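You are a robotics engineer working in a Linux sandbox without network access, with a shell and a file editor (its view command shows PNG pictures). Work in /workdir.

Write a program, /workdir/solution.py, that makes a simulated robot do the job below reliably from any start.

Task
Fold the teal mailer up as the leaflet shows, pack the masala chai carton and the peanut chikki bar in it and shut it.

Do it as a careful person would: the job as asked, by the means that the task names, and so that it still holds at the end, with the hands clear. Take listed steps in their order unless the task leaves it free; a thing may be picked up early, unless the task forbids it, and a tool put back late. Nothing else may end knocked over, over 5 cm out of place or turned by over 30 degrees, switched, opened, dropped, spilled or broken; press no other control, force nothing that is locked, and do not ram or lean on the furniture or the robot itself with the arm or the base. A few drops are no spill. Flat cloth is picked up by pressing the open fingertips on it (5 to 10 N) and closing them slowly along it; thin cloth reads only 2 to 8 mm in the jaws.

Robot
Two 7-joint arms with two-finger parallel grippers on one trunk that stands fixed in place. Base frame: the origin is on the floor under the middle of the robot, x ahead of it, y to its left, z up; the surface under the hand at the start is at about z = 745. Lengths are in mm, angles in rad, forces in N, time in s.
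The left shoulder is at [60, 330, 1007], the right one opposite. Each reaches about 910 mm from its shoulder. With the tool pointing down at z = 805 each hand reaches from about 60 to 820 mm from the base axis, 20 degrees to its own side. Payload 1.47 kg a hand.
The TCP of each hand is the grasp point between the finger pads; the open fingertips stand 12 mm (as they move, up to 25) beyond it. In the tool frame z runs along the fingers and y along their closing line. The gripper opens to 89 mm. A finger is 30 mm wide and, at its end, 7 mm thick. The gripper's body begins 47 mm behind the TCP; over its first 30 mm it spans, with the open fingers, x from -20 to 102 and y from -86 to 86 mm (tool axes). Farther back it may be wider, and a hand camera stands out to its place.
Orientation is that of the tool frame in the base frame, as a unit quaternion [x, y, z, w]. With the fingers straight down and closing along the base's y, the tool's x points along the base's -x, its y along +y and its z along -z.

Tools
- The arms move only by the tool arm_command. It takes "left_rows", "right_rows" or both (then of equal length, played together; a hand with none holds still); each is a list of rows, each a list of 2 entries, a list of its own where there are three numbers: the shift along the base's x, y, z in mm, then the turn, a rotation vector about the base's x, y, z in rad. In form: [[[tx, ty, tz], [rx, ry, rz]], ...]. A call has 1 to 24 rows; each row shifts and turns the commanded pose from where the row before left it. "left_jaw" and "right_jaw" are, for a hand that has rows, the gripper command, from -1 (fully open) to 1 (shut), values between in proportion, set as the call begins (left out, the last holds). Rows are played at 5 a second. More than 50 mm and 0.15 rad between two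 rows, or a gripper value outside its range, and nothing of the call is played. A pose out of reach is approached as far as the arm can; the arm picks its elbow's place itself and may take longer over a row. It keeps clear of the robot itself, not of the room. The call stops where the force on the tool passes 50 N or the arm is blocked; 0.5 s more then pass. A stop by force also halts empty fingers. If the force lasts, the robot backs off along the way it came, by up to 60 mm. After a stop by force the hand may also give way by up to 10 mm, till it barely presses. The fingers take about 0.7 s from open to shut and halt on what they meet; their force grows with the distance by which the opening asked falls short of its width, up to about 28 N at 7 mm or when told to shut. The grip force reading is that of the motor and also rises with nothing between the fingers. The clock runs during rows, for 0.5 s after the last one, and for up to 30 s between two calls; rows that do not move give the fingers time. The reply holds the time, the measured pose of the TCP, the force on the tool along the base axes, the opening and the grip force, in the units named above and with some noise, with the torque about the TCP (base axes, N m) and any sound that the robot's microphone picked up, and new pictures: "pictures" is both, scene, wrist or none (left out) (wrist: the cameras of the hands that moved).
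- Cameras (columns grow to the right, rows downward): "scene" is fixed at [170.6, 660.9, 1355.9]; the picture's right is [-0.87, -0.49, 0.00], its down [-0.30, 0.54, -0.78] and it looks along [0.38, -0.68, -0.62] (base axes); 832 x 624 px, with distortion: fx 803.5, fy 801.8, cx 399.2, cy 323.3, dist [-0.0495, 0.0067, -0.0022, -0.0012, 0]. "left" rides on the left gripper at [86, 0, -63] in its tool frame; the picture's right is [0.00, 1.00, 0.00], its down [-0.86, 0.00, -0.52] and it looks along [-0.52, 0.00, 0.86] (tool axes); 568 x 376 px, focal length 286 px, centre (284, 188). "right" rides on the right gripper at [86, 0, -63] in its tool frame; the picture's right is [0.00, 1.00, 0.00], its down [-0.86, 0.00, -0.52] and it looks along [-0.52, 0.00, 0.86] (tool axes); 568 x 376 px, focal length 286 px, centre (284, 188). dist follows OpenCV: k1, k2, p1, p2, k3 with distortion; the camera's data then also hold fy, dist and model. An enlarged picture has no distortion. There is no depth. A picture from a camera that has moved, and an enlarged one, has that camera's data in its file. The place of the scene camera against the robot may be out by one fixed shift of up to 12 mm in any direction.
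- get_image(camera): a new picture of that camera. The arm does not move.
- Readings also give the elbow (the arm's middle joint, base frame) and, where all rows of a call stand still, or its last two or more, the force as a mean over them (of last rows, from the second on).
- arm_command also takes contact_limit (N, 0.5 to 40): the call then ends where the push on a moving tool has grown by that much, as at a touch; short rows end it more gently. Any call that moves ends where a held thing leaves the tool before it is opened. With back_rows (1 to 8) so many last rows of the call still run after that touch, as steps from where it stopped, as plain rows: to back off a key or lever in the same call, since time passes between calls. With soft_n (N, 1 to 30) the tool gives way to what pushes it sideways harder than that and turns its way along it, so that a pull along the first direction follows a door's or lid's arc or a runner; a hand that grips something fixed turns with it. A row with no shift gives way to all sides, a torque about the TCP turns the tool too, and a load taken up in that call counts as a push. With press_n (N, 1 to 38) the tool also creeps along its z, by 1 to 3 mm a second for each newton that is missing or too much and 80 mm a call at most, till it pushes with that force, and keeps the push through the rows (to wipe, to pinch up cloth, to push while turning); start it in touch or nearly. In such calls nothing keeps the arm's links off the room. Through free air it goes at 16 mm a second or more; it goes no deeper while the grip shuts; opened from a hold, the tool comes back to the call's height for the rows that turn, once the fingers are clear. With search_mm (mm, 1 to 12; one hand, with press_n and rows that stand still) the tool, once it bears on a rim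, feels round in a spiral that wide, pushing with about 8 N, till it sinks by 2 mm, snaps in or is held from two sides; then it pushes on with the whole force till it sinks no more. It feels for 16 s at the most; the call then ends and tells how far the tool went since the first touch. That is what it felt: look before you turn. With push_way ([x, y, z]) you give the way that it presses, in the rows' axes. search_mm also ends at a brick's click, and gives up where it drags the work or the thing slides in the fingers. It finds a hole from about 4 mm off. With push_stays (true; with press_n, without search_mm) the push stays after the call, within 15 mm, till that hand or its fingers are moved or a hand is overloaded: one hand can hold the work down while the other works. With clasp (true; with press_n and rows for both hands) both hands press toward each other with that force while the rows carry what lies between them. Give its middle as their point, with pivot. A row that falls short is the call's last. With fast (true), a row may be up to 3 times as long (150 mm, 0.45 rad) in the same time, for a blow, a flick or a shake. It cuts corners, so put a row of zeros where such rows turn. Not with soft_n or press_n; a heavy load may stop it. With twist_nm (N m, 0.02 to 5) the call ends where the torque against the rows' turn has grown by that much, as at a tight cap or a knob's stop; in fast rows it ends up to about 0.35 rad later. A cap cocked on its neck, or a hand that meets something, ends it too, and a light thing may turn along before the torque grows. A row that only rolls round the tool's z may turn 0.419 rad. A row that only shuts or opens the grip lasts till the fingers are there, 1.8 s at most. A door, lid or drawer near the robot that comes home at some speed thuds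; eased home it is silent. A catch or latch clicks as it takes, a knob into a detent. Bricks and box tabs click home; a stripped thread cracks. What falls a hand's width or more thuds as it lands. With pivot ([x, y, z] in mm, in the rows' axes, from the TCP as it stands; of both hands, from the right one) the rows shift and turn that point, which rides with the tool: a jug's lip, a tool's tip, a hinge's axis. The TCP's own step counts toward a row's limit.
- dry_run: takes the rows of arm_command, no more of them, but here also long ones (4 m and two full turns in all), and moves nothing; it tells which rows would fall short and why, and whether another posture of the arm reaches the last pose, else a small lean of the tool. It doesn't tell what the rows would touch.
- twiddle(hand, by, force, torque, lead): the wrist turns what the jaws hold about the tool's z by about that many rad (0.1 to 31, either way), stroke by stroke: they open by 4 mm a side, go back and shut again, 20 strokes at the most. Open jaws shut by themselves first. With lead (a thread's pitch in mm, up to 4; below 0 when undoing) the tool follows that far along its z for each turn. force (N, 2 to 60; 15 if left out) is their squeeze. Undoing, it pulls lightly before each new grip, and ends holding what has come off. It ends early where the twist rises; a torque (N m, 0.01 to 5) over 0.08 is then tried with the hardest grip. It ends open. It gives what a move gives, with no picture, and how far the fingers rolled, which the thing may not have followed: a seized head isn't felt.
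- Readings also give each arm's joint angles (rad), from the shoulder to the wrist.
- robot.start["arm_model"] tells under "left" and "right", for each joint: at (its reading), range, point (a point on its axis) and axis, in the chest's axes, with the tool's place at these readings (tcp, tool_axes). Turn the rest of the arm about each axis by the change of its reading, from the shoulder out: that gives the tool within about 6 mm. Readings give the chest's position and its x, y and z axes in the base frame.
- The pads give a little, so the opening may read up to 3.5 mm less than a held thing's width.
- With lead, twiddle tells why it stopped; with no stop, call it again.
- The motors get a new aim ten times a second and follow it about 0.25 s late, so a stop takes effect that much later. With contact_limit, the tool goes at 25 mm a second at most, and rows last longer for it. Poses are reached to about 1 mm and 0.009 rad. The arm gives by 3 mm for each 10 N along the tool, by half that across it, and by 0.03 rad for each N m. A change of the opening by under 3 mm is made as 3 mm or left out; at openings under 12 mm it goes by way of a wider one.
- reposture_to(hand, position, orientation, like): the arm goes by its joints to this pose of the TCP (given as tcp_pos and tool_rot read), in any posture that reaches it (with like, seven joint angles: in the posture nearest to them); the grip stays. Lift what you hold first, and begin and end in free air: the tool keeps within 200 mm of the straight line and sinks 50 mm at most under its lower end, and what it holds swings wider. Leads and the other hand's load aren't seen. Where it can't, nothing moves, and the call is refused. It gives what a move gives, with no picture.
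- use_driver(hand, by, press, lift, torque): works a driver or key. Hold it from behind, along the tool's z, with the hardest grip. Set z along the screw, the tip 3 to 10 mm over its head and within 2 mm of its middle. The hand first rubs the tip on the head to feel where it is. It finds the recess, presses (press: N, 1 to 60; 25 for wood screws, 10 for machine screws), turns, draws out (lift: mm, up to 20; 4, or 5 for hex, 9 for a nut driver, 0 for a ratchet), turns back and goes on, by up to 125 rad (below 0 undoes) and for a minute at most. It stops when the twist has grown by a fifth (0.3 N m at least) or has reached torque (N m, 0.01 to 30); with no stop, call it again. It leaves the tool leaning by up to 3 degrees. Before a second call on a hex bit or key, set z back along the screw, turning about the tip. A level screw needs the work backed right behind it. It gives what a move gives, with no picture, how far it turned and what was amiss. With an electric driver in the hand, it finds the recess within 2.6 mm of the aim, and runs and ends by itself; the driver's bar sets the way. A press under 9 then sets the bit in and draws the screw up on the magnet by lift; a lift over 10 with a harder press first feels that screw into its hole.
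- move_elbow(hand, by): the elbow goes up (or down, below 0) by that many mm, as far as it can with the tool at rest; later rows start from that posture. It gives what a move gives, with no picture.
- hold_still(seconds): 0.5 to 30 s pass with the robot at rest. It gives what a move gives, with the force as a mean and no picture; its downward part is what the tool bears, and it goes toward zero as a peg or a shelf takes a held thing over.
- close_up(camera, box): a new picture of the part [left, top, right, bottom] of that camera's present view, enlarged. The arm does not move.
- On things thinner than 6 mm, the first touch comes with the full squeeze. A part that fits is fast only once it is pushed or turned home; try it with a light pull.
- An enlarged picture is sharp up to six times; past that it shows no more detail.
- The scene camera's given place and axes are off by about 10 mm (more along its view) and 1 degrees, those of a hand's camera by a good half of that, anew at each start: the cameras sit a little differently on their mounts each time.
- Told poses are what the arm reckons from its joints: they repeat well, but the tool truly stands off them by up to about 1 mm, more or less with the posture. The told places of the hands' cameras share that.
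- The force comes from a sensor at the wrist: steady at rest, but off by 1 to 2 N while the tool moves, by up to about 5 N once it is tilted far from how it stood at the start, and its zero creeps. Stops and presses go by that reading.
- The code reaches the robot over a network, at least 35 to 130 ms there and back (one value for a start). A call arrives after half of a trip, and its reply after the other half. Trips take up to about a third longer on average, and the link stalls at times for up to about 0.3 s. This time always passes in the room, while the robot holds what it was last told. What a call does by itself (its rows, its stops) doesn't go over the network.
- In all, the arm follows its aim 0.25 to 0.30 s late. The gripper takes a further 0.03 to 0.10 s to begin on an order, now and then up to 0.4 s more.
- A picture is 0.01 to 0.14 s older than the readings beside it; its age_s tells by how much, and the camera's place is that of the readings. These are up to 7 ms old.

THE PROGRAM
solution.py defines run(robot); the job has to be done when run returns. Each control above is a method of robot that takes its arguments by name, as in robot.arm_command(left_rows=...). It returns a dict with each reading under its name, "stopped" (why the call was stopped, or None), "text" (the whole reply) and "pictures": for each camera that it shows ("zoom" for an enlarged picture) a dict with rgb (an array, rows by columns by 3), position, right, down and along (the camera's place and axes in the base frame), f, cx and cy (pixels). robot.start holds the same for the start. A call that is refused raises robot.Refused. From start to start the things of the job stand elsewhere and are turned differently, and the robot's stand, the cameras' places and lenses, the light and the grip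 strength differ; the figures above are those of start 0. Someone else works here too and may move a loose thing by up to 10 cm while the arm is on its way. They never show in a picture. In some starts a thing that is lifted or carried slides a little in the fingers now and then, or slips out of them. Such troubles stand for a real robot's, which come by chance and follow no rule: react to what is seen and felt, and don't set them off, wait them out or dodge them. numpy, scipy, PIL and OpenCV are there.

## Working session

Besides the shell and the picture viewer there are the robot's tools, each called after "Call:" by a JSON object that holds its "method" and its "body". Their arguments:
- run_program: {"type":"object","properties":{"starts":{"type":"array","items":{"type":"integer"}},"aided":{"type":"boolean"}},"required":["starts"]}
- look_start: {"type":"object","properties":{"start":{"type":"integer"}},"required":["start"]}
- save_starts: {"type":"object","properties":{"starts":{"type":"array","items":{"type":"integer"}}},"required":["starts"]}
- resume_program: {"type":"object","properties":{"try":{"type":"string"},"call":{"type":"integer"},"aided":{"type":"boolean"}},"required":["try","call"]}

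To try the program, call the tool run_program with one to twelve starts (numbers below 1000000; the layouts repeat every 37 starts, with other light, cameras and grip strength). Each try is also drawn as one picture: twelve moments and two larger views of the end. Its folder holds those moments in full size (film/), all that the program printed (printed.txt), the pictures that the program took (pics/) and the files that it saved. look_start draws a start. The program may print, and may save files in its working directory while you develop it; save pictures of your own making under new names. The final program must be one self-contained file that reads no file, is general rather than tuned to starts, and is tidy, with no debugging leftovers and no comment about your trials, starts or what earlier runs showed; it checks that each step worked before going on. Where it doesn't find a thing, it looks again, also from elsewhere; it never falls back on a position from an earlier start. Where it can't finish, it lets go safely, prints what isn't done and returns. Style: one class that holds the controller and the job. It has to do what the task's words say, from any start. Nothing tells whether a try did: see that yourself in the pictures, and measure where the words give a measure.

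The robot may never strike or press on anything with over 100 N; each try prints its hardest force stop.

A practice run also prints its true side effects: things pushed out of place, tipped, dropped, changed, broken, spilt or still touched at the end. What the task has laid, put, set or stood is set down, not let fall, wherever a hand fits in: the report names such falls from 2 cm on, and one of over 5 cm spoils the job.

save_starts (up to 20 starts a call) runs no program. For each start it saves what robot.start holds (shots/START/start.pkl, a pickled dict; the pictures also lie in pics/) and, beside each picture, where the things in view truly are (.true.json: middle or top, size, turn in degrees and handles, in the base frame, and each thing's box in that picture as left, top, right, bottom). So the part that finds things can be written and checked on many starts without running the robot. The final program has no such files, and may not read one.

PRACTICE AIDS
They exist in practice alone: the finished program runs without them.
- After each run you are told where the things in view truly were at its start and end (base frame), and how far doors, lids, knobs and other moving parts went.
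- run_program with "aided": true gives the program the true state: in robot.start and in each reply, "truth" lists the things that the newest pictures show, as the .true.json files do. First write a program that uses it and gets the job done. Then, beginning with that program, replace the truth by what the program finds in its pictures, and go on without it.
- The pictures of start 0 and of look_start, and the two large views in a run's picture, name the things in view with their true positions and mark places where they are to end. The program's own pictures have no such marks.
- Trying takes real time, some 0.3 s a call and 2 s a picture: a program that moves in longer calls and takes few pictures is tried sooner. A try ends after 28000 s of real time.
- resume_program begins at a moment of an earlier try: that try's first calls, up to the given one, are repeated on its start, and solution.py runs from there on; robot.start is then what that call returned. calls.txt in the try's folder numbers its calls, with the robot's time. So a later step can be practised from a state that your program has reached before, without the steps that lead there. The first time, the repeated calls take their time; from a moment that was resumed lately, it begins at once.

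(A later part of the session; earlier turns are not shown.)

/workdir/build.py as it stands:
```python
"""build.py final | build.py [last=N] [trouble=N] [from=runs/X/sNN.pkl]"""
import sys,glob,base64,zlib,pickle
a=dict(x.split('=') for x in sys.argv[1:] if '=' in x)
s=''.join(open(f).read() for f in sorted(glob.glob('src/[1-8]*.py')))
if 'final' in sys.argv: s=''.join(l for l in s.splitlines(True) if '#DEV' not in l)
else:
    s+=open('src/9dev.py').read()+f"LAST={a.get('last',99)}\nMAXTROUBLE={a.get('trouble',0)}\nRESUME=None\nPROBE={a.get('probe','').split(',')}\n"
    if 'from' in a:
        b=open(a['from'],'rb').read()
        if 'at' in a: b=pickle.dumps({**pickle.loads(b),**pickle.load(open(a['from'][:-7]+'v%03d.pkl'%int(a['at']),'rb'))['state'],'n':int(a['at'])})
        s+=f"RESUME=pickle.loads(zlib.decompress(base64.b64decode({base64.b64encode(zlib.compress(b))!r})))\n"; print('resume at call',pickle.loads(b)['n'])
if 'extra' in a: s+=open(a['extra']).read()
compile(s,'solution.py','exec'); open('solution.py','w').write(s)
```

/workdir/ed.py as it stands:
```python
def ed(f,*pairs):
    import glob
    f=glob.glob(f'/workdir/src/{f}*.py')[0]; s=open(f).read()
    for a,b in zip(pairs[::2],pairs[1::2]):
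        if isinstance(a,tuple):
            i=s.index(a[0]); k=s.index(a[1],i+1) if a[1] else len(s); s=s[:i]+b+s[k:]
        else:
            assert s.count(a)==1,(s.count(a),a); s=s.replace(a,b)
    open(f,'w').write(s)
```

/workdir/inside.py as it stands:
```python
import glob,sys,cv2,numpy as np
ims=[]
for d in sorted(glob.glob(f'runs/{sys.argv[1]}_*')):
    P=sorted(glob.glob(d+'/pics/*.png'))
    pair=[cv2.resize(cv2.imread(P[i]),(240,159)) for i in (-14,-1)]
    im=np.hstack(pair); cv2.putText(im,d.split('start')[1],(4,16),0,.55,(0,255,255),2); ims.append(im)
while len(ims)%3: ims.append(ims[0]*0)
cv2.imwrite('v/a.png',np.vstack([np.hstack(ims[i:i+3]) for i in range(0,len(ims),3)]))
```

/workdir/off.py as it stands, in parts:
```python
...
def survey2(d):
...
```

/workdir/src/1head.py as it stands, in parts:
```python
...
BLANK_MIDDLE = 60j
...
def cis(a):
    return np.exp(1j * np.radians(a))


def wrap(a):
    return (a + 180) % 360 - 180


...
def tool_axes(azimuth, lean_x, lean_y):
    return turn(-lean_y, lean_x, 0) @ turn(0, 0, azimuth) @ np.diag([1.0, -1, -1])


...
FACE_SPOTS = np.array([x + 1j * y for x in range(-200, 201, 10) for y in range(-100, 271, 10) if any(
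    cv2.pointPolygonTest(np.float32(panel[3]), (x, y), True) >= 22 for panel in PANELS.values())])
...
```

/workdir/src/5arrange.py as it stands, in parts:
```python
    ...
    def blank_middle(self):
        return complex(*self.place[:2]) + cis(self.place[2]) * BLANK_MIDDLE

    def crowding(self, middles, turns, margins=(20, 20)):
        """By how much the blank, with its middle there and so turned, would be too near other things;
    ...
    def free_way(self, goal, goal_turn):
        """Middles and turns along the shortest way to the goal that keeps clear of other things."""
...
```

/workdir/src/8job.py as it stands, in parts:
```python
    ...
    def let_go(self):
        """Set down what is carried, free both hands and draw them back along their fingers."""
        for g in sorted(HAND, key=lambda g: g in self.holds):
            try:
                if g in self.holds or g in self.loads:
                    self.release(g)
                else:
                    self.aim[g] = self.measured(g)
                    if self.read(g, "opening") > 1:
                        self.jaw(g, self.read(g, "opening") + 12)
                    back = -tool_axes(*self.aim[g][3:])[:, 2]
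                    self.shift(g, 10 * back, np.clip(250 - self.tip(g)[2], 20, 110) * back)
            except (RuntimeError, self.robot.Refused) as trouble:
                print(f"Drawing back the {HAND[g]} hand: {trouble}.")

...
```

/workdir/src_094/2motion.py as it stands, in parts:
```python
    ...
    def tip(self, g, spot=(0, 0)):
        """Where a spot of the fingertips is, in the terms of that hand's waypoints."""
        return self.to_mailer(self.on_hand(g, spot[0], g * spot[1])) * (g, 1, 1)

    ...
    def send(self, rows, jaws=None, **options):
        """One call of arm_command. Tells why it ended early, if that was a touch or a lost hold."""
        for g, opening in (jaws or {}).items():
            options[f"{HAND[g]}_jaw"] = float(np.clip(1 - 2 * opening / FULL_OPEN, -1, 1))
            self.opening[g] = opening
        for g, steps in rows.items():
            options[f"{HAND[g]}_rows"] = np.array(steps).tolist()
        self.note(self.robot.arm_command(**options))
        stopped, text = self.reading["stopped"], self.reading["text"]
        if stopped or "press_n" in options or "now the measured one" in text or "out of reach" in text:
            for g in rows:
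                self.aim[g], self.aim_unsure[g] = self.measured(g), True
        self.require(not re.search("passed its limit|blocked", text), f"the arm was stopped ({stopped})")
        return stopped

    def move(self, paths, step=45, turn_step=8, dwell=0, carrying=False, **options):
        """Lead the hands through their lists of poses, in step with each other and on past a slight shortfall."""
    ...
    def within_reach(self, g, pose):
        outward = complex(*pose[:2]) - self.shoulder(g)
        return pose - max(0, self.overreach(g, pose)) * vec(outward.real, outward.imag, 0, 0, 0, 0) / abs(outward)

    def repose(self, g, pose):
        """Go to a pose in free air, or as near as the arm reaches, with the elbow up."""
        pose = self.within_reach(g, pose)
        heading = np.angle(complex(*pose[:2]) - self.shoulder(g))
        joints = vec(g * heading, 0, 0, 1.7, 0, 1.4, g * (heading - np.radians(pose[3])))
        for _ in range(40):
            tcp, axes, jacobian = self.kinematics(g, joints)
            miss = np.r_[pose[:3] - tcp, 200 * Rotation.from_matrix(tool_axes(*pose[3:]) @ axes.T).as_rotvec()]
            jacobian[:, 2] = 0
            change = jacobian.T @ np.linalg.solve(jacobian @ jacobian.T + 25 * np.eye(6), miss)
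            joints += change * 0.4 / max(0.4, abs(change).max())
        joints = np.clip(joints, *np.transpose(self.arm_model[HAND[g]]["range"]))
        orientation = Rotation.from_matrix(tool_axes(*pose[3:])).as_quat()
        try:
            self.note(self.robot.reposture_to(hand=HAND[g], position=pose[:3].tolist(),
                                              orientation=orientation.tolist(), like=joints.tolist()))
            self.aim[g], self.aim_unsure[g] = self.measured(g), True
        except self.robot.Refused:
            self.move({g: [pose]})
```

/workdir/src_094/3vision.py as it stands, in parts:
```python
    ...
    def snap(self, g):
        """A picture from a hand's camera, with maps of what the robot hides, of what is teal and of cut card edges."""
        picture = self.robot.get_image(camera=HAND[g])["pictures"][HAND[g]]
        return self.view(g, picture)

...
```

```bash
cd /workdir && python3 - <<'E'
from ed import ed
ed('8',('                    back = -tool_axes','            except (RuntimeError, self.robot.Refused) as trouble:\n                print(f"Drawing'),'''                    back = np.r_[-tool_axes(*self.aim[g][3:])[:, 2], 0, 0, 0]
                    clear = self.aim[g] + np.clip(250 - self.tip(g)[2], 20, 110) * back
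                    self.move({g: [self.aim[g] + 10 * back, self.within_reach(g, clear)]})
''')
from off import *
j,V=survey2('runs/094_start1025')
point, angle = j.edge
skews = np.arange(-12, 13, 4)
turns = j.place[2] + wrap(angle - 90 - j.place[2]) + skews
fronts = point + 1j * cis(angle) * np.arange(-300, 301, 10)[:, None]
goals = fronts + cis(turns) * (BLANK_MIDDLE + 76j)
cost = (fronts.imag / 70) ** 2 + 0.3 * abs(skews) + j.crowding(goals, turns)
print({round(f.imag):round(c.min()) for f,c in zip(fronts[::2,0],cost[::2])}, len(FACE_SPOTS))
t=time.time(); j.free_way(j.blank_middle()+50,j.place[2]+150); print(time.time()-t)
E
python3 inside.py 094; ls runs/094_start1026/pics | grep png | tail -32 | head -20 | tr '\n' ' '; cat pm.py
```

```text
{-364: 90, -344: 100, -324: 112, -304: 106, -284: 102, -264: 97, -244: 88, -224: 88, -204: 84, -184: 90, -164: 92, -144: 51, -124: 31, -105: 13, -85: 17, -65: 33, -45: 76, -25: 105, -5: 99, 15: 90, 35: 117, 55: 86, 75: 103, 95: 118, 115: 112, 135: 114, 155: 112, 175: 113, 195: 120, 214: 124, 234: 114} 293
0.4037911891937256
267_right.png 269_right.png 271_right.png 273_right.png 279_left.png 282_right.png 286_right.png 297_right.png 301_right.png 304_right.png 309_left.png 311_left.png 313_left.png 316_left.png 318_left.png 323_right.png 327_right.png 329_right.png 330_right.png 337_right.png import glob,sys,cv2,numpy as np
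d=sys.argv[1]; a,b=int(sys.argv[2]),int(sys.argv[3]); n=int(sys.argv[4]) if len(sys.argv)>4 else 4
P=sorted(glob.glob(f'runs/{d}/pics/*.png'))[a:b]
w=1400//n; ims=[]
for p in P:
    im=cv2.resize(cv2.imread(p),(w,w*376//568),interpolation=cv2.INTER_AREA); cv2.putText(im,p.split('/')[-1][:-4],(4,16),0,.5,(0,255,255),2); ims.append(im)
while len(ims)%n: ims.append(ims[0]*0)
cv2.imwrite('v/a.png',np.vstack([np.hstack(ims[i:i+n]) for i in range(0,len(ims),n)]))
```

View /workdir/v/a.png

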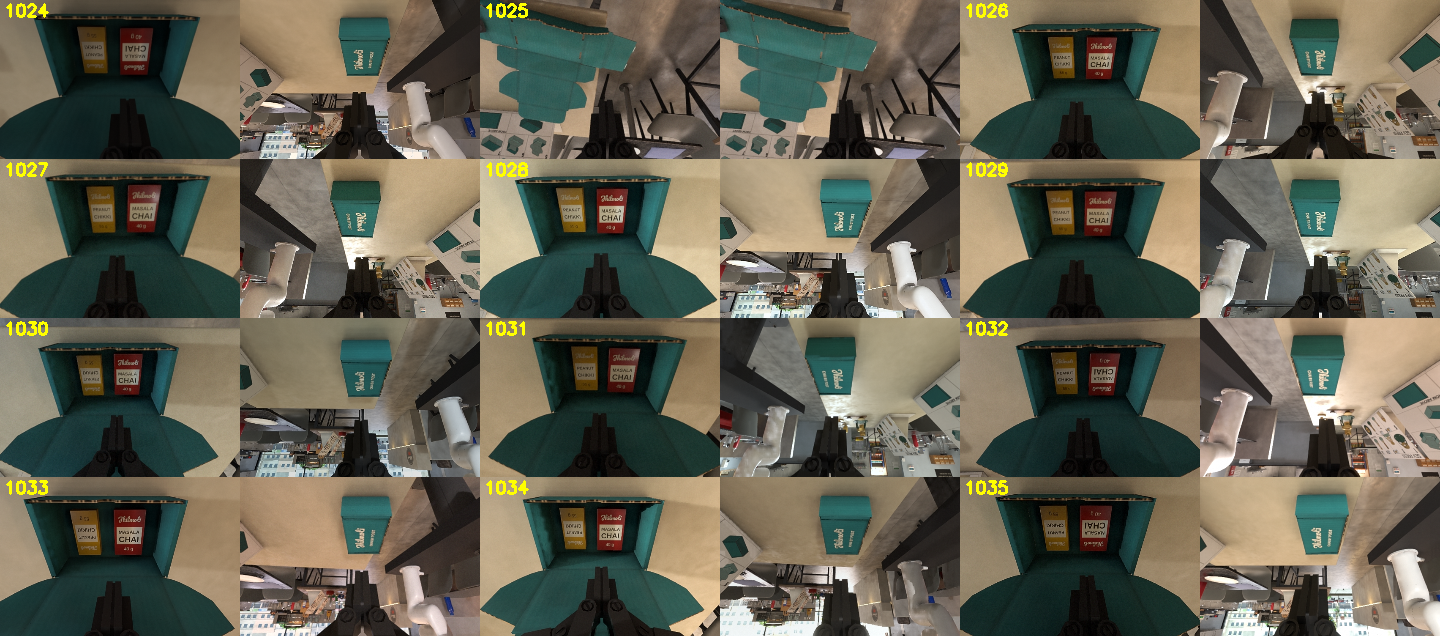

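```bash
cd /workdir && python3 pm.py 094_start1026 -32 -22 5; awk '$1>=205 && $1<=250' runs/094_start1026/calls.txt | sed 's/arm_command/a/;s/get_image/IMG/;s/reposture_to/R/;s/ s / /' | tr '\n' ';'; for f in 267 269 271 273 282 286; do cut -c1-40 runs/094_start1026/pics/${f}_right.json; done
```

```text
205 394.2 a;206 395.9 a;207 397.3 a;208 398.3 a;209 399.8 a;210 401.2 a;211 403.1 R;212 403.2 IMG;213 404.9 a;214 405.9 a;215 407.8 a;216 409.4 R;217 409.5 IMG;218 411.5 a;219 413.6 R;220 415.2 a;221 415.3 IMG;222 416.8 a;223 419.8 a;224 421.6 a;225 423.6 a;226 423.7 IMG;227 424.8 a;228 424.8 IMG;229 426.2 a;230 426.3 IMG;231 430.1 a;232 430.2 IMG;233 432.8 a;234 432.9 IMG;235 436.7 a;236 440.9 a;237 442.9 a;238 444.3 a;239 444.4 IMG;240 445.9 a;241 447.2 a;242 447.3 IMG;243 448.5 a;244 450.2 R;245 451.9 a;246 451.9 IMG;247 453.5 a;248 456.5 a;249 458.2 a;250 459.4 a;{"position": [291.6, -163.1, 1047.8], "r
{"position": [291.6, -163.1, 1047.8], "r
{"position": [291.6, -163.1, 1047.8], "r
{"position": [291.6, -163.1, 1047.8], "r
{"position": [291.7, -163.1, 1047.8], "r
{"position": [622.1, -160.3, 941.9], "ri
```

View /workdir/v/a.png

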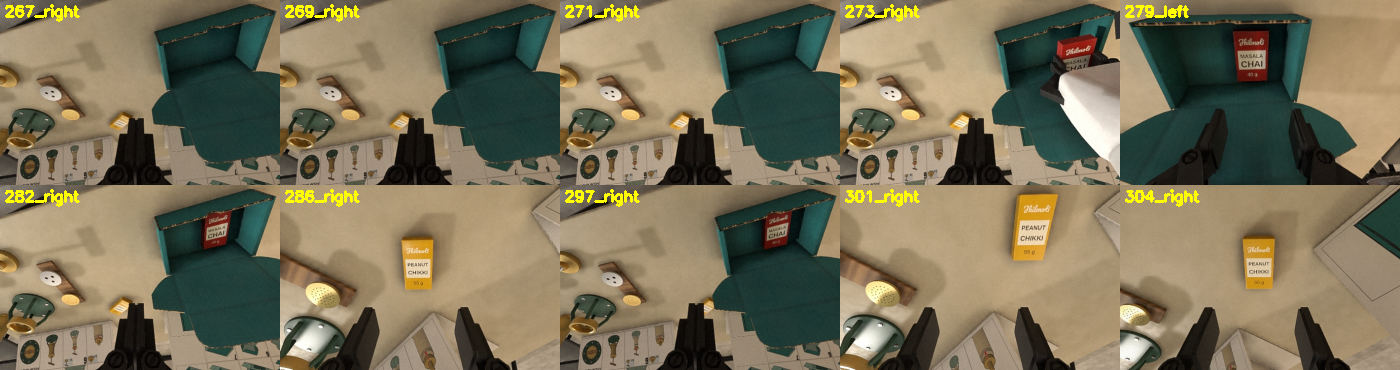

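```bash
cd /workdir && python3 build.py final && awk 'length>120' solution.py | wc -l && cp -r src src_095
```

```text
0
```

Call:
{"method": "run_program", "body": {"starts": [1062,1036,1037,1038,1039,1040,1041,1042,1043,1044,1045,1046]}}

```text
start 1062: the program ran to its end; ended at 652 s after 327 calls; force stops 0; side effects: none; picture: runs/095_start1062/film.png
truly, at the start (base frame, mm): teal mailer middle [559.0, -95.0, 746.0], turned -73.0 degrees; masala chai carton middle [558.0, 185.0, 755.0], turned -26.0 degrees; teal mailer inside top [563.0, -94.0, 748.0], turned -73.0 degrees; peanut chikki bar middle [747.0, -260.0, 753.0], turned 136.0 degrees; teal mailer right front ear middle [509.0, -230.0, 746.0], turned to -0.0 degrees (shut 90.0, open 0.0); teal mailer left inner wall middle [503.0, 91.0, 746.0], turned to 0.0 degrees (shut 90.0, open 0.0); teal mailer left wall top middle [513.0, 58.0, 746.0], turned to 0.0 degrees (shut 90.0, open 0.0); teal mailer left outer wall middle [523.0, 25.0, 746.0], turned to -0.0 degrees (shut 90.0, open 0.0); teal mailer right outer wall middle [595.0, -215.0, 746.0], turned to -0.0 degrees (shut 90.0, open 0.0); teal mailer right wall top middle [605.0, -248.0, 746.0], turned to 0.0 degrees (shut 90.0, open 0.0); teal mailer left front ear middle [443.0, -10.0, 746.0], turned to -0.0 degrees (shut 90.0, open 0.0); teal mailer front wall middle [475.0, -120.0, 746.0], turned to 0.0 degrees (shut 90.0, open 0.0); teal mailer right inner wall middle [615.0, -281.0, 746.0], turned to 0.0 degrees (shut 90.0, open 0.0); teal mailer left back ear middle [609.0, 40.0, 746.0], turned to 0.0 degrees (shut 90.0, open 0.0); teal mailer right back ear middle [675.0, -180.0, 746.0], turned to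 0.0 degrees (shut 90.0, open 0.0); teal mailer left lid wing middle [696.0, 56.0, 746.0], turned to 0.0 degrees (shut 90.0, open 0.0)
truly, at the end (base frame, mm): teal mailer middle [542.0, -98.0, 746.0], turned -82.0 degrees; teal mailer right wall top middle [554.0, -187.0, 810.0], turned to 82.9 degrees (shut 90.0, open 0.0); teal mailer left wall top middle [530.0, -8.0, 810.0], turned to 83.4 degrees (shut 90.0, open 0.0); teal mailer right outer wall middle [554.0, -190.0, 778.0], turned to 89.6 degrees (shut 90.0, open 0.0); teal mailer right lid wing middle [554.0, -176.0, 784.0], turned to 95.7 degrees (shut 90.0, open 0.0); teal mailer left outer wall middle [529.0, -5.0, 778.0], turned to 89.6 degrees (shut 90.0, open 0.0); teal mailer left lid wing middle [532.0, -17.0, 784.0], turned to 93.2 degrees (shut 90.0, open 0.0); teal mailer right inner wall middle [553.0, -183.0, 779.0], turned to 96.4 degrees (shut 90.0, open 0.0); teal mailer left inner wall middle [530.0, -12.0, 779.0], turned to 95.9 degrees (shut 90.0, open 0.0); teal mailer lid middle [542.0, -98.0, 807.0], turned to 91.5 degrees (shut 90.0, open 0.0); teal mailer back wall middle [597.0, -90.0, 778.0], turned to 90.9 degrees (shut 90.0, open 0.0); teal mailer tuck flap middle [489.0, -105.0, 777.0], turned to 88.1 degrees (shut 90.0, open 0.0); teal mailer front wall middle [486.0, -105.0, 778.0], turned to 89.5 degrees (shut 90.0, open 0.0); steel gathiya die middle [566.0, -557.0, 767.0], turned -5.0 degrees; brass sev die middle [658.0, -564.0, 767.0], turned -5.0 degrees; die rest middle [612.0, -561.0, 755.0], turned -95.0 degrees
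truly, parts that move: teal mailer right front ear turns from 90 (shut) to 0 (open) degrees: -0 at the start, -22.8 to 161.1 on the way, 89.5 at the end; teal mailer left inner wall turns from 90 (shut) to 0 (open) degrees: 0 at the start, 0 to 108.5 on the way, 95.9 at the end; teal mailer left wall top turns from 90 (shut) to 0 (open) degrees: 0 at the start, 0 to 99.1 on the way, 83.4 at the end; teal mailer left outer wall turns from 90 (shut) to 0 (open) degrees: -0 at the start, -0 to 90.5 on the way, 89.6 at the end; teal mailer right outer wall turns from 90 (shut) to 0 (open) degrees: -0 at the start, -0 to 90.4 on the way, 89.6 at the end; teal mailer right wall top turns from 90 (shut) to 0 (open) degrees: 0 at the start, -0.3 to 98.3 on the way, 82.9 at the end; teal mailer left front ear turns from 90 (shut) to 0 (open) degrees: -0 at the start, -22.8 to 161.9 on the way, 89.5 at the end; teal mailer front wall turns from 90 (shut) to 0 (open) degrees: 0 at the start, 0 to 144.7 on the way, 89.5 at the end
Trouble in packing the peanut chikki bar: the peanut chikki bar is not in the fingers.
The mailer is folded, packed and shut.

start 1036: the program ran to its end; ended at 580 s after 307 calls; force stops 0; side effects: none; picture: runs/095_start1036/film.png
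truly, at the start (base frame, mm): teal mailer middle [467.0, 63.0, 746.0], turned -104.0 degrees; masala chai carton middle [522.0, 356.0, 755.0], turned -132.0 degrees; teal mailer inside top [471.0, 62.0, 748.0], turned -104.0 degrees; peanut chikki bar middle [558.0, -213.0, 753.0], turned -103.0 degrees; teal mailer left inner wall middle [515.0, 251.0, 746.0], turned to 0.0 degrees (shut 90.0, open 0.0); teal mailer left wall top middle [507.0, 218.0, 746.0], turned to 0.0 degrees (shut 90.0, open 0.0); teal mailer left front ear middle [412.0, 196.0, 746.0], turned to -0.0 degrees (shut 90.0, open 0.0); teal mailer right inner wall middle [418.0, -125.0, 746.0], turned to 0.0 degrees (shut 90.0, open 0.0); teal mailer left outer wall middle [498.0, 184.0, 746.0], turned to -0.0 degrees (shut 90.0, open 0.0); teal mailer right wall top middle [427.0, -92.0, 746.0], turned to 0.0 degrees (shut 90.0, open 0.0); teal mailer right outer wall middle [436.0, -58.0, 746.0], turned to -0.0 degrees (shut 90.0, open 0.0); teal mailer right back ear middle [522.0, -70.0, 746.0], turned to 0.0 degrees (shut 90.0, open 0.0); teal mailer left back ear middle [579.0, 153.0, 746.0], turned to 0.0 degrees (shut 90.0, open 0.0); teal mailer right front ear middle [354.0, -26.0, 746.0], turned to -0.0 degrees (shut 90.0, open 0.0); teal mailer right lid wing middle [610.0, -82.0, 746.0], turned to 0.0 degrees (shut 90.0, open 0.0); teal mailer front wall middle [382.0, 85.0, 746.0], turned to 0.0 degrees (shut 90.0, open 0.0)
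truly, at the end (base frame, mm): teal mailer left wall top middle [453.0, 92.0, 810.0], turned to 85.6 degrees (shut 90.0, open 0.0); teal mailer right wall top middle [450.0, -89.0, 810.0], turned to 85.6 degrees (shut 90.0, open 0.0); teal mailer left outer wall middle [453.0, 95.0, 778.0], turned to 89.6 degrees (shut 90.0, open 0.0); teal mailer left lid wing middle [454.0, 82.0, 784.0], turned to 93.5 degrees (shut 90.0, open 0.0); teal mailer right outer wall middle [450.0, -92.0, 778.0], turned to 89.6 degrees (shut 90.0, open 0.0); teal mailer right lid wing middle [451.0, -77.0, 784.0], turned to 97.4 degrees (shut 90.0, open 0.0); teal mailer left inner wall middle [453.0, 88.0, 779.0], turned to 93.7 degrees (shut 90.0, open 0.0); teal mailer lid middle [452.0, 2.0, 807.0], turned to 91.4 degrees (shut 90.0, open 0.0); teal mailer back wall middle [507.0, 1.0, 778.0], turned to 91.0 degrees (shut 90.0, open 0.0); teal mailer tuck flap middle [398.0, 2.0, 777.0], turned to 88.1 degrees (shut 90.0, open 0.0); teal mailer front wall middle [395.0, 2.0, 778.0], turned to 89.4 degrees (shut 90.0, open 0.0); steel gathiya die middle [482.0, -405.0, 767.0], turned 0.0 degrees; die rest middle [528.0, -405.0, 755.0], turned -90.0 degrees; brass sev die middle [574.0, -406.0, 767.0], turned 0.0 degrees; press cap middle [413.0, -489.0, 793.0], turned 0.0 degrees
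truly, parts that move: teal mailer left inner wall turns from 90 (shut) to 0 (open) degrees: 0 at the start, 0 to 109.1 on the way, 93.7 at the end; teal mailer left wall top turns from 90 (shut) to 0 (open) degrees: 0 at the start, -0.3 to 99 on the way, 85.6 at the end; teal mailer left front ear turns from 90 (shut) to 0 (open) degrees: -0 at the start, -27.9 to 162.8 on the way, 89.5 at the end; teal mailer right inner wall turns from 90 (shut) to 0 (open) degrees: 0 at the start, 0 to 109 on the way, 93.7 at the end; teal mailer left outer wall turns from 90 (shut) to 0 (open) degrees: -0 at the start, -0.5 to 90.4 on the way, 89.6 at the end; teal mailer right wall top turns from 90 (shut) to 0 (open) degrees: 0 at the start, 0 to 99 on the way, 85.6 at the end; teal mailer right outer wall turns from 90 (shut) to 0 (open) degrees: -0 at the start, -0 to 90.4 on the way, 89.6 at the end; teal mailer right back ear turns from 90 (shut) to 0 (open) degrees: 0 at the start, -43.4 to 166.4 on the way, 89.9 at the end
The mailer is folded, packed and shut.

start 1037: the program ran to its end; ended at 662 s after 346 calls; force stops 0; side effects: none; picture: runs/095_start1037/film.png
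truly, at the start (base frame, mm): teal mailer middle [499.0, 17.0, 746.0], turned -91.0 degrees; masala chai carton middle [552.0, 314.0, 755.0], turned 96.0 degrees; teal mailer inside top [503.0, 17.0, 748.0], turned -91.0 degrees; peanut chikki bar middle [422.0, -359.0, 753.0], turned 166.0 degrees; teal mailer right front ear middle [411.0, -96.0, 746.0], turned to -0.0 degrees (shut 90.0, open 0.0); teal mailer right wall top middle [497.0, -142.0, 746.0], turned to 0.0 degrees (shut 90.0, open 0.0); teal mailer right inner wall middle [496.0, -177.0, 746.0], turned to 0.0 degrees (shut 90.0, open 0.0); teal mailer right outer wall middle [497.0, -108.0, 746.0], turned to -0.0 degrees (shut 90.0, open 0.0); teal mailer left front ear middle [414.0, 134.0, 746.0], turned to -0.0 degrees (shut 90.0, open 0.0); teal mailer left inner wall middle [502.0, 212.0, 746.0], turned to 0.0 degrees (shut 90.0, open 0.0); teal mailer left wall top middle [501.0, 177.0, 746.0], turned to 0.0 degrees (shut 90.0, open 0.0); teal mailer left outer wall middle [501.0, 142.0, 746.0], turned to -0.0 degrees (shut 90.0, open 0.0); teal mailer right back ear middle [584.0, -99.0, 746.0], turned to 0.0 degrees (shut 90.0, open 0.0); teal mailer front wall middle [411.0, 19.0, 746.0], turned to 0.0 degrees (shut 90.0, open 0.0); teal mailer left back ear middle [587.0, 131.0, 746.0], turned to 0.0 degrees (shut 90.0, open 0.0); teal mailer back wall middle [587.0, 16.0, 746.0], turned to -0.0 degrees (shut 90.0, open 0.0)
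truly, at the end (base frame, mm): teal mailer left wall top middle [489.0, 104.0, 810.0], turned to 87.3 degrees (shut 90.0, open 0.0); teal mailer right wall top middle [487.0, -76.0, 810.0], turned to 85.3 degrees (shut 90.0, open 0.0); teal mailer left lid wing middle [490.0, 95.0, 784.0], turned to 92.8 degrees (shut 90.0, open 0.0); teal mailer left outer wall middle [489.0, 108.0, 778.0], turned to 89.6 degrees (shut 90.0, open 0.0); teal mailer left inner wall middle [489.0, 100.0, 779.0], turned to 92.0 degrees (shut 90.0, open 0.0); teal mailer right outer wall middle [487.0, -80.0, 778.0], turned to 89.6 degrees (shut 90.0, open 0.0); teal mailer right lid wing middle [488.0, -66.0, 784.0], turned to 95.9 degrees (shut 90.0, open 0.0); teal mailer right inner wall middle [487.0, -72.0, 779.0], turned to 94.0 degrees (shut 90.0, open 0.0); teal mailer lid middle [488.0, 14.0, 807.0], turned to 91.4 degrees (shut 90.0, open 0.0); teal mailer back wall middle [544.0, 13.0, 778.0], turned to 91.0 degrees (shut 90.0, open 0.0); teal mailer tuck flap middle [434.0, 15.0, 777.0], turned to 88.2 degrees (shut 90.0, open 0.0); teal mailer front wall middle [431.0, 15.0, 778.0], turned to 89.4 degrees (shut 90.0, open 0.0); steel gathiya die middle [494.0, -468.0, 767.0], turned -5.0 degrees; die rest middle [540.0, -471.0, 755.0], turned -95.0 degrees; brass sev die middle [586.0, -475.0, 767.0], turned -5.0 degrees; press cap middle [419.0, -547.0, 793.0], turned -5.0 degrees
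truly, parts that move: teal mailer right front ear turns from 90 (shut) to 0 (open) degrees: -0 at the start, -23.8 to 161 on the way, 89.5 at the end; teal mailer right wall top turns from 90 (shut) to 0 (open) degrees: 0 at the start, 0 to 99.4 on the way, 85.3 at the end; teal mailer right inner wall turns from 90 (shut) to 0 (open) degrees: 0 at the start, 0 to 108.5 on the way, 94 at the end; teal mailer right outer wall turns from 90 (shut) to 0 (open) degrees: -0 at the start, -0 to 90.4 on the way, 89.6 at the end; teal mailer left front ear turns from 90 (shut) to 0 (open) degrees: -0 at the start, -23.8 to 163.4 on the way, 89.5 at the end; teal mailer left inner wall turns from 90 (shut) to 0 (open) degrees: 0 at the start, 0 to 109.1 on the way, 92 at the end; teal mailer left wall top turns from 90 (shut) to 0 (open) degrees: 0 at the start, -0.1 to 99 on the way, 87.3 at the end; teal mailer left outer wall turns from 90 (shut) to 0 (open) degrees: -0 at the start, -0.3 to 90.4 on the way, 89.6 at the end
Trouble in rolling the right side wall: the tabs did not click in.
The mailer is folded, packed and shut.

start 1038: the program ran to its end; ended at 629 s after 327 calls; force stops 0; side effects: none; picture: runs/095_start1038/film.png
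truly, at the start (base frame, mm): teal mailer middle [551.0, 100.0, 746.0], turned -101.0 degrees; masala chai carton middle [453.0, 362.0, 755.0], turned -7.0 degrees; teal mailer inside top [555.0, 99.0, 748.0], turned -101.0 degrees; peanut chikki bar middle [613.0, -182.0, 753.0], turned 176.0 degrees; teal mailer left front ear middle [487.0, 229.0, 746.0], turned to -0.0 degrees (shut 90.0, open 0.0); teal mailer right inner wall middle [516.0, -91.0, 746.0], turned to 0.0 degrees (shut 90.0, open 0.0); teal mailer left wall top middle [581.0, 257.0, 746.0], turned to 0.0 degrees (shut 90.0, open 0.0); teal mailer left outer wall middle [574.0, 222.0, 746.0], turned to -0.0 degrees (shut 90.0, open 0.0); teal mailer left inner wall middle [587.0, 290.0, 746.0], turned to 0.0 degrees (shut 90.0, open 0.0); teal mailer right wall top middle [522.0, -58.0, 746.0], turned to 0.0 degrees (shut 90.0, open 0.0); teal mailer right front ear middle [445.0, 3.0, 746.0], turned to -0.0 degrees (shut 90.0, open 0.0); teal mailer front wall middle [465.0, 116.0, 746.0], turned to 0.0 degrees (shut 90.0, open 0.0); teal mailer right outer wall middle [529.0, -23.0, 746.0], turned to -0.0 degrees (shut 90.0, open 0.0); teal mailer left back ear middle [658.0, 197.0, 746.0], turned to 0.0 degrees (shut 90.0, open 0.0); teal mailer right back ear middle [616.0, -29.0, 746.0], turned to 0.0 degrees (shut 90.0, open 0.0); steel gathiya die middle [636.0, -323.0, 767.0], turned 12.0 degrees
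truly, at the end (base frame, mm): teal mailer middle [486.0, 49.0, 746.0], turned -76.0 degrees; teal mailer left wall top middle [464.0, 136.0, 810.0], turned to 84.0 degrees (shut 90.0, open 0.0); teal mailer right wall top middle [508.0, -38.0, 810.0], turned to 84.2 degrees (shut 90.0, open 0.0); teal mailer left outer wall middle [463.0, 140.0, 778.0], turned to 89.6 degrees (shut 90.0, open 0.0); teal mailer left lid wing middle [467.0, 127.0, 784.0], turned to 93.2 degrees (shut 90.0, open 0.0); teal mailer right outer wall middle [509.0, -42.0, 778.0], turned to 89.6 degrees (shut 90.0, open 0.0); teal mailer right lid wing middle [507.0, -29.0, 784.0], turned to 93.8 degrees (shut 90.0, open 0.0); teal mailer left inner wall middle [465.0, 133.0, 779.0], turned to 95.3 degrees (shut 90.0, open 0.0); teal mailer lid middle [487.0, 49.0, 807.0], turned to 91.5 degrees (shut 90.0, open 0.0); teal mailer back wall middle [540.0, 63.0, 778.0], turned to 90.9 degrees (shut 90.0, open 0.0); teal mailer tuck flap middle [434.0, 36.0, 777.0], turned to 88.1 degrees (shut 90.0, open 0.0); teal mailer front wall middle [431.0, 35.0, 778.0], turned to 89.4 degrees (shut 90.0, open 0.0); steel gathiya die middle [636.0, -323.0, 767.0], turned 12.0 degrees; die rest middle [681.0, -313.0, 755.0], turned -78.0 degrees; brass sev die middle [726.0, -303.0, 767.0], turned 12.0 degrees; press cap middle [586.0, -421.0, 793.0], turned 12.0 degrees
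truly, parts that move: teal mailer left front ear turns from 90 (shut) to 0 (open) degrees: -0 at the start, -24.7 to 161.3 on the way, 89.5 at the end; teal mailer right inner wall turns from 90 (shut) to 0 (open) degrees: 0 at the start, 0 to 108.5 on the way, 95.1 at the end; teal mailer left wall top turns from 90 (shut) to 0 (open) degrees: 0 at the start, 0 to 99 on the way, 84 at the end; teal mailer left outer wall turns from 90 (shut) to 0 (open) degrees: -0 at the start, -0 to 90.4 on the way, 89.6 at the end; teal mailer left inner wall turns from 90 (shut) to 0 (open) degrees: 0 at the start, 0 to 108.7 on the way, 95.3 at the end; teal mailer right wall top turns from 90 (shut) to 0 (open) degrees: 0 at the start, -0.1 to 99.3 on the way, 84.2 at the end; teal mailer right front ear turns from 90 (shut) to 0 (open) degrees: -0 at the start, -24.7 to 161.9 on the way, 89.5 at the end; teal mailer front wall turns from 90 (shut) to 0 (open) degrees: 0 at the start, 0 to 145.4 on the way, 89.4 at the end
Trouble in packing the peanut chikki bar: the peanut chikki bar is not in the fingers.
The mailer is folded, packed and shut.

start 1039: the program ran to its end; ended at 610 s after 309 calls; force stops 0; side effects: none; picture: runs/095_start1039/film.png
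truly, at the start (base frame, mm): teal mailer middle [430.0, 121.0, 746.0], turned -80.0 degrees; masala chai carton middle [429.0, 418.0, 755.0], turned -45.0 degrees; teal mailer inside top [434.0, 122.0, 748.0], turned -80.0 degrees; peanut chikki bar middle [511.0, -142.0, 753.0], turned 32.0 degrees; teal mailer right front ear middle [364.0, -7.0, 746.0], turned to -0.0 degrees (shut 90.0, open 0.0); teal mailer right wall top middle [457.0, -36.0, 746.0], turned to 0.0 degrees (shut 90.0, open 0.0); teal mailer right inner wall middle [463.0, -70.0, 746.0], turned to 0.0 degrees (shut 90.0, open 0.0); teal mailer right outer wall middle [451.0, -2.0, 746.0], turned to -0.0 degrees (shut 90.0, open 0.0); teal mailer left inner wall middle [397.0, 313.0, 746.0], turned to 0.0 degrees (shut 90.0, open 0.0); teal mailer left wall top middle [403.0, 279.0, 746.0], turned to 0.0 degrees (shut 90.0, open 0.0); teal mailer left back ear middle [496.0, 249.0, 746.0], turned to 0.0 degrees (shut 90.0, open 0.0); teal mailer front wall middle [343.0, 106.0, 746.0], turned to 0.0 degrees (shut 90.0, open 0.0); teal mailer right back ear middle [535.0, 22.0, 746.0], turned to 0.0 degrees (shut 90.0, open 0.0); teal mailer left outer wall middle [409.0, 244.0, 746.0], turned to -0.0 degrees (shut 90.0, open 0.0); teal mailer left lid wing middle [584.0, 254.0, 746.0], turned to 0.0 degrees (shut 90.0, open 0.0); teal mailer back wall middle [517.0, 136.0, 746.0], turned to -0.0 degrees (shut 90.0, open 0.0)
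truly, at the end (base frame, mm): teal mailer middle [457.0, 129.0, 746.0], turned -72.0 degrees; teal mailer left wall top middle [430.0, 215.0, 810.0], turned to 86.0 degrees (shut 90.0, open 0.0); teal mailer right wall top middle [484.0, 43.0, 810.0], turned to 86.1 degrees (shut 90.0, open 0.0); teal mailer left outer wall middle [429.0, 219.0, 778.0], turned to 89.6 degrees (shut 90.0, open 0.0); teal mailer left lid wing middle [434.0, 206.0, 784.0], turned to 94.1 degrees (shut 90.0, open 0.0); teal mailer left inner wall middle [431.0, 212.0, 779.0], turned to 93.3 degrees (shut 90.0, open 0.0); teal mailer right outer wall middle [485.0, 40.0, 778.0], turned to 89.6 degrees (shut 90.0, open 0.0); teal mailer right lid wing middle [482.0, 54.0, 784.0], turned to 96.6 degrees (shut 90.0, open 0.0); teal mailer right inner wall middle [483.0, 47.0, 779.0], turned to 93.3 degrees (shut 90.0, open 0.0); teal mailer lid middle [458.0, 130.0, 807.0], turned to 91.5 degrees (shut 90.0, open 0.0); teal mailer back wall middle [510.0, 146.0, 778.0], turned to 90.9 degrees (shut 90.0, open 0.0); teal mailer tuck flap middle [406.0, 113.0, 777.0], turned to 88.1 degrees (shut 90.0, open 0.0); teal mailer front wall middle [403.0, 112.0, 778.0], turned to 89.4 degrees (shut 90.0, open 0.0); steel gathiya die middle [559.0, -327.0, 767.0], turned 14.0 degrees; brass sev die middle [648.0, -304.0, 767.0], turned 14.0 degrees; die rest middle [604.0, -315.0, 755.0], turned -76.0 degrees
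truly, parts that move: teal mailer right front ear turns from 90 (shut) to 0 (open) degrees: -0 at the start, -23.6 to 162.4 on the way, 89.7 at the end; teal mailer right wall top turns from 90 (shut) to 0 (open) degrees: 0 at the start, -0.3 to 99.2 on the way, 86.1 at the end; teal mailer right inner wall turns from 90 (shut) to 0 (open) degrees: 0 at the start, 0 to 108.6 on the way, 93.3 at the end; teal mailer right outer wall turns from 90 (shut) to 0 (open) degrees: -0 at the start, -0 to 90.4 on the way, 89.6 at the end; teal mailer left inner wall turns from 90 (shut) to 0 (open) degrees: 0 at the start, 0 to 108.9 on the way, 93.3 at the end; teal mailer left wall top turns from 90 (shut) to 0 (open) degrees: 0 at the start, -0.3 to 99 on the way, 86 at the end; teal mailer left back ear turns from 90 (shut) to 0 (open) degrees: 0 at the start, -47.6 to 167.6 on the way, 89.5 at the end; teal mailer front wall turns from 90 (shut) to 0 (open) degrees: 0 at the start, 0 to 145 on the way, 89.4 at the end
The mailer is folded, packed and shut.

start 1040: the program ran to its end; ended at 642 s after 337 calls; force stops 0; side effects: none; picture: runs/095_start1040/film.png
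truly, at the start (base frame, mm): teal mailer middle [551.0, -55.0, 746.0], turned -68.0 degrees; masala chai carton middle [615.0, 310.0, 755.0], turned 63.0 degrees; teal mailer inside top [554.0, -54.0, 748.0], turned -68.0 degrees; peanut chikki bar middle [641.0, -349.0, 753.0], turned -93.0 degrees; teal mailer right front ear middle [514.0, -195.0, 746.0], turned to -0.0 degrees (shut 90.0, open 0.0); teal mailer front wall middle [470.0, -89.0, 746.0], turned to 0.0 degrees (shut 90.0, open 0.0); teal mailer left front ear middle [427.0, 18.0, 746.0], turned to -0.0 degrees (shut 90.0, open 0.0); teal mailer left inner wall middle [477.0, 124.0, 746.0], turned to 0.0 degrees (shut 90.0, open 0.0); teal mailer left wall top middle [490.0, 92.0, 746.0], turned to 0.0 degrees (shut 90.0, open 0.0); teal mailer left outer wall middle [503.0, 60.0, 746.0], turned to -0.0 degrees (shut 90.0, open 0.0); teal mailer right outer wall middle [598.0, -171.0, 746.0], turned to -0.0 degrees (shut 90.0, open 0.0); teal mailer right wall top middle [611.0, -203.0, 746.0], turned to 0.0 degrees (shut 90.0, open 0.0); teal mailer right inner wall middle [624.0, -235.0, 746.0], turned to 0.0 degrees (shut 90.0, open 0.0); teal mailer left back ear middle [587.0, 84.0, 746.0], turned to 0.0 degrees (shut 90.0, open 0.0); teal mailer right back ear middle [675.0, -129.0, 746.0], turned to 0.0 degrees (shut 90.0, open 0.0); teal mailer back wall middle [632.0, -22.0, 746.0], turned to -0.0 degrees (shut 90.0, open 0.0)
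truly, at the end (base frame, mm): teal mailer right wall top middle [521.0, -182.0, 810.0], turned to 84.9 degrees (shut 90.0, open 0.0); teal mailer left wall top middle [495.0, -3.0, 810.0], turned to 84.7 degrees (shut 90.0, open 0.0); teal mailer right outer wall middle [521.0, -185.0, 778.0], turned to 89.6 degrees (shut 90.0, open 0.0); teal mailer right lid wing middle [520.0, -170.0, 784.0], turned to 98.0 degrees (shut 90.0, open 0.0); teal mailer right inner wall middle [520.0, -178.0, 779.0], turned to 94.4 degrees (shut 90.0, open 0.0); teal mailer left outer wall middle [495.0, 0.0, 778.0], turned to 89.6 degrees (shut 90.0, open 0.0); teal mailer left lid wing middle [498.0, -14.0, 784.0], turned to 97.0 degrees (shut 90.0, open 0.0); teal mailer left inner wall middle [496.0, -7.0, 779.0], turned to 94.7 degrees (shut 90.0, open 0.0); teal mailer lid middle [509.0, -92.0, 807.0], turned to 91.5 degrees (shut 90.0, open 0.0); teal mailer back wall middle [564.0, -85.0, 778.0], turned to 90.9 degrees (shut 90.0, open 0.0); teal mailer tuck flap middle [455.0, -100.0, 777.0], turned to 88.1 degrees (shut 90.0, open 0.0); teal mailer front wall middle [452.0, -100.0, 778.0], turned to 89.4 degrees (shut 90.0, open 0.0); steel gathiya die middle [547.0, -480.0, 767.0], turned 2.0 degrees; brass sev die middle [639.0, -476.0, 767.0], turned 2.0 degrees; die rest middle [593.0, -478.0, 755.0], turned -88.0 degrees; press cap middle [482.0, -567.0, 793.0], turned 2.0 degrees
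truly, parts that move: teal mailer right front ear turns from 90 (shut) to 0 (open) degrees: -0 at the start, -27.7 to 161.4 on the way, 89.5 at the end; teal mailer front wall turns from 90 (shut) to 0 (open) degrees: 0 at the start, 0 to 146.4 on the way, 89.4 at the end; teal mailer left front ear turns from 90 (shut) to 0 (open) degrees: -0 at the start, -27.7 to 163.1 on the way, 89.5 at the end; teal mailer left inner wall turns from 90 (shut) to 0 (open) degrees: 0 at the start, 0 to 108.9 on the way, 94.7 at the end; teal mailer left wall top turns from 90 (shut) to 0 (open) degrees: 0 at the start, 0 to 98.9 on the way, 84.7 at the end; teal mailer left outer wall turns from 90 (shut) to 0 (open) degrees: -0 at the start, -0 to 90.5 on the way, 89.6 at the end; teal mailer right outer wall turns from 90 (shut) to 0 (open) degrees: -0 at the start, -1.2 to 90.4 on the way, 89.6 at the end; teal mailer right wall top turns from 90 (shut) to 0 (open) degrees: 0 at the start, -0.3 to 99.1 on the way, 84.9 at the end
Trouble in packing the masala chai carton: the fingers did not get round the masala chai carton.
The mailer is folded, packed and shut.

start 1041: the program ran to its end; ended at 585 s after 314 calls; force stops 0; side effects: none; picture: runs/095_start1041/film.png
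truly, at the start (base frame, mm): teal mailer middle [576.0, 81.0, 746.0], turned -2.0 degrees; masala chai carton middle [397.0, 399.0, 755.0], turned 147.0 degrees; teal mailer inside top [576.0, 85.0, 748.0], turned -2.0 degrees; peanut chikki bar middle [741.0, -54.0, 753.0], turned -80.0 degrees; teal mailer left front ear middle [459.0, -2.0, 746.0], turned to -0.0 degrees (shut 90.0, open 0.0); teal mailer left lid wing middle [476.0, 259.0, 746.0], turned to 0.0 degrees (shut 90.0, open 0.0); teal mailer left back ear middle [464.0, 171.0, 746.0], turned to 0.0 degrees (shut 90.0, open 0.0); teal mailer left inner wall middle [382.0, 87.0, 746.0], turned to 0.0 degrees (shut 90.0, open 0.0); teal mailer left wall top middle [416.0, 86.0, 746.0], turned to -0.0 degrees (shut 90.0, open 0.0); teal mailer front wall middle [573.0, -6.0, 746.0], turned to 0.0 degrees (shut 90.0, open 0.0); teal mailer left outer wall middle [451.0, 85.0, 746.0], turned to -0.0 degrees (shut 90.0, open 0.0); teal mailer lid middle [581.0, 256.0, 746.0], turned to -0.0 degrees (shut 90.0, open 0.0); teal mailer back wall middle [579.0, 170.0, 746.0], turned to -0.0 degrees (shut 90.0, open 0.0); teal mailer tuck flap middle [584.0, 338.0, 746.0], turned to -0.0 degrees (shut 90.0, open 0.0); steel gathiya die middle [594.0, -342.0, 767.0], turned 11.0 degrees; teal mailer right front ear middle [688.0, -9.0, 746.0], turned to -0.0 degrees (shut 90.0, open 0.0)
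truly, at the end (base frame, mm): teal mailer left wall top middle [412.0, 108.0, 810.0], turned to 83.4 degrees (shut 90.0, open 0.0); teal mailer right wall top middle [469.0, -64.0, 810.0], turned to 85.4 degrees (shut 90.0, open 0.0); teal mailer left outer wall middle [411.0, 111.0, 778.0], turned to 89.6 degrees (shut 90.0, open 0.0); teal mailer left lid wing middle [417.0, 99.0, 784.0], turned to 94.0 degrees (shut 90.0, open 0.0); teal mailer right outer wall middle [470.0, -67.0, 778.0], turned to 89.6 degrees (shut 90.0, open 0.0); teal mailer right lid wing middle [467.0, -53.0, 784.0], turned to 97.2 degrees (shut 90.0, open 0.0); teal mailer left inner wall middle [414.0, 104.0, 779.0], turned to 95.9 degrees (shut 90.0, open 0.0); teal mailer lid middle [441.0, 22.0, 807.0], turned to 91.5 degrees (shut 90.0, open 0.0); teal mailer back wall middle [494.0, 40.0, 778.0], turned to 90.9 degrees (shut 90.0, open 0.0); teal mailer front wall middle [387.0, 4.0, 778.0], turned to 89.4 degrees (shut 90.0, open 0.0); teal mailer tuck flap middle [390.0, 5.0, 777.0], turned to 88.1 degrees (shut 90.0, open 0.0); steel gathiya die middle [594.0, -342.0, 767.0], turned 11.0 degrees; die rest middle [639.0, -333.0, 755.0], turned -79.0 degrees; brass sev die middle [684.0, -324.0, 767.0], turned 11.0 degrees; press cap middle [543.0, -439.0, 793.0], turned 11.0 degrees
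truly, parts that move: teal mailer left front ear turns from 90 (shut) to 0 (open) degrees: -0 at the start, -24.8 to 161.6 on the way, 89.5 at the end; teal mailer left lid wing turns from 90 (shut) to 0 (open) degrees: 0 at the start, -0.2 to 162.9 on the way, 94 at the end; teal mailer left back ear turns from 90 (shut) to 0 (open) degrees: 0 at the start, -47.5 to 166.3 on the way, 89.5 at the end; teal mailer left inner wall turns from 90 (shut) to 0 (open) degrees: 0 at the start, 0 to 109.3 on the way, 95.9 at the end; teal mailer left wall top turns from 90 (shut) to 0 (open) degrees: -0 at the start, -0 to 99 on the way, 83.4 at the end; teal mailer front wall turns from 90 (shut) to 0 (open) degrees: 0 at the start, 0 to 145.5 on the way, 89.4 at the end; teal mailer left outer wall turns from 90 (shut) to 0 (open) degrees: -0 at the start, -0 to 90.4 on the way, 89.6 at the end; teal mailer lid turns from 90 (shut) to 0 (open) degrees: -0 at the start, -6.7 to 91.5 on the way, 91.5 at the end
The mailer is folded, packed and shut.

start 1042: the program ran to its end; ended at 612 s after 314 calls; force stops 0; side effects: none; picture: runs/095_start1042/film.png
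truly, at the start (base frame, mm): teal mailer middle [558.0, -160.0, 746.0], turned -173.0 degrees; masala chai carton middle [577.0, 68.0, 755.0], turned 52.0 degrees; teal mailer inside top [558.0, -164.0, 748.0], turned -173.0 degrees; peanut chikki bar middle [512.0, -495.0, 753.0], turned 137.0 degrees; teal mailer right lid wing middle [475.0, -347.0, 746.0], turned to 0.0 degrees (shut 90.0, open 0.0); teal mailer tuck flap middle [590.0, -415.0, 746.0], turned to -0.0 degrees (shut 90.0, open 0.0); teal mailer lid middle [580.0, -333.0, 746.0], turned to -0.0 degrees (shut 90.0, open 0.0); teal mailer right back ear middle [455.0, -260.0, 746.0], turned to 0.0 degrees (shut 90.0, open 0.0); teal mailer back wall middle [569.0, -248.0, 746.0], turned to -0.0 degrees (shut 90.0, open 0.0); steel gathiya die middle [447.0, -631.0, 767.0], turned -9.0 degrees; teal mailer left lid wing middle [684.0, -321.0, 746.0], turned to 0.0 degrees (shut 90.0, open 0.0); teal mailer right outer wall middle [434.0, -176.0, 746.0], turned to -0.0 degrees (shut 90.0, open 0.0); brass sev die middle [537.0, -645.0, 767.0], turned -9.0 degrees; die rest middle [492.0, -638.0, 755.0], turned -99.0 degrees; teal mailer right wall top middle [399.0, -180.0, 746.0], turned to -0.0 degrees (shut 90.0, open 0.0); teal mailer right inner wall middle [365.0, -184.0, 746.0], turned to -0.0 degrees (shut 90.0, open 0.0)
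truly, at the end (base frame, mm): teal mailer right wall top middle [439.0, -260.0, 810.0], turned to 85.6 degrees (shut 90.0, open 0.0); teal mailer left wall top middle [475.0, -83.0, 810.0], turned to 84.1 degrees (shut 90.0, open 0.0); teal mailer right outer wall middle [438.0, -263.0, 778.0], turned to 89.6 degrees (shut 90.0, open 0.0); teal mailer right lid wing middle [442.0, -250.0, 784.0], turned to 94.9 degrees (shut 90.0, open 0.0); teal mailer right inner wall middle [440.0, -256.0, 779.0], turned to 93.7 degrees (shut 90.0, open 0.0); teal mailer left outer wall middle [475.0, -80.0, 778.0], turned to 89.6 degrees (shut 90.0, open 0.0); teal mailer left lid wing middle [474.0, -94.0, 784.0], turned to 96.8 degrees (shut 90.0, open 0.0); teal mailer left inner wall middle [474.0, -87.0, 779.0], turned to 95.2 degrees (shut 90.0, open 0.0); teal mailer lid middle [457.0, -172.0, 807.0], turned to 91.4 degrees (shut 90.0, open 0.0); teal mailer back wall middle [512.0, -182.0, 778.0], turned to 90.9 degrees (shut 90.0, open 0.0); teal mailer front wall middle [401.0, -160.0, 778.0], turned to 89.4 degrees (shut 90.0, open 0.0); steel gathiya die middle [447.0, -631.0, 767.0], turned -9.0 degrees; die rest middle [492.0, -638.0, 755.0], turned -99.0 degrees; brass sev die middle [537.0, -645.0, 767.0], turned -9.0 degrees; press cap middle [365.0, -704.0, 793.0], turned -9.0 degrees
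truly, parts that move: teal mailer right lid wing turns from 90 (shut) to 0 (open) degrees: 0 at the start, -0.5 to 163.8 on the way, 94.9 at the end; teal mailer tuck flap turns from 90 (shut) to 0 (open) degrees: -0 at the start, -0.5 to 116.8 on the way, 88.1 at the end; teal mailer lid turns from 90 (shut) to 0 (open) degrees: -0 at the start, -7.3 to 91.5 on the way, 91.4 at the end; teal mailer right back ear turns from 90 (shut) to 0 (open) degrees: 0 at the start, -56.1 to 167.4 on the way, 89.5 at the end; teal mailer back wall turns from 90 (shut) to 0 (open) degrees: -0 at the start, -0 to 155.6 on the way, 90.9 at the end; teal mailer left lid wing turns from 90 (shut) to 0 (open) degrees: 0 at the start, -0.3 to 167.4 on the way, 96.8 at the end; teal mailer right outer wall turns from 90 (shut) to 0 (open) degrees: -0 at the start, -0 to 90.5 on the way, 89.6 at the end; teal mailer right wall top turns from 90 (shut) to 0 (open) degrees: -0 at the start, -0 to 99.2 on the way, 85.6 at the end
The mailer is folded, packed and shut.

start 1043: the program ran to its end; ended at 596 s after 307 calls; force stops 0; side effects: none; picture: runs/095_start1043/film.png
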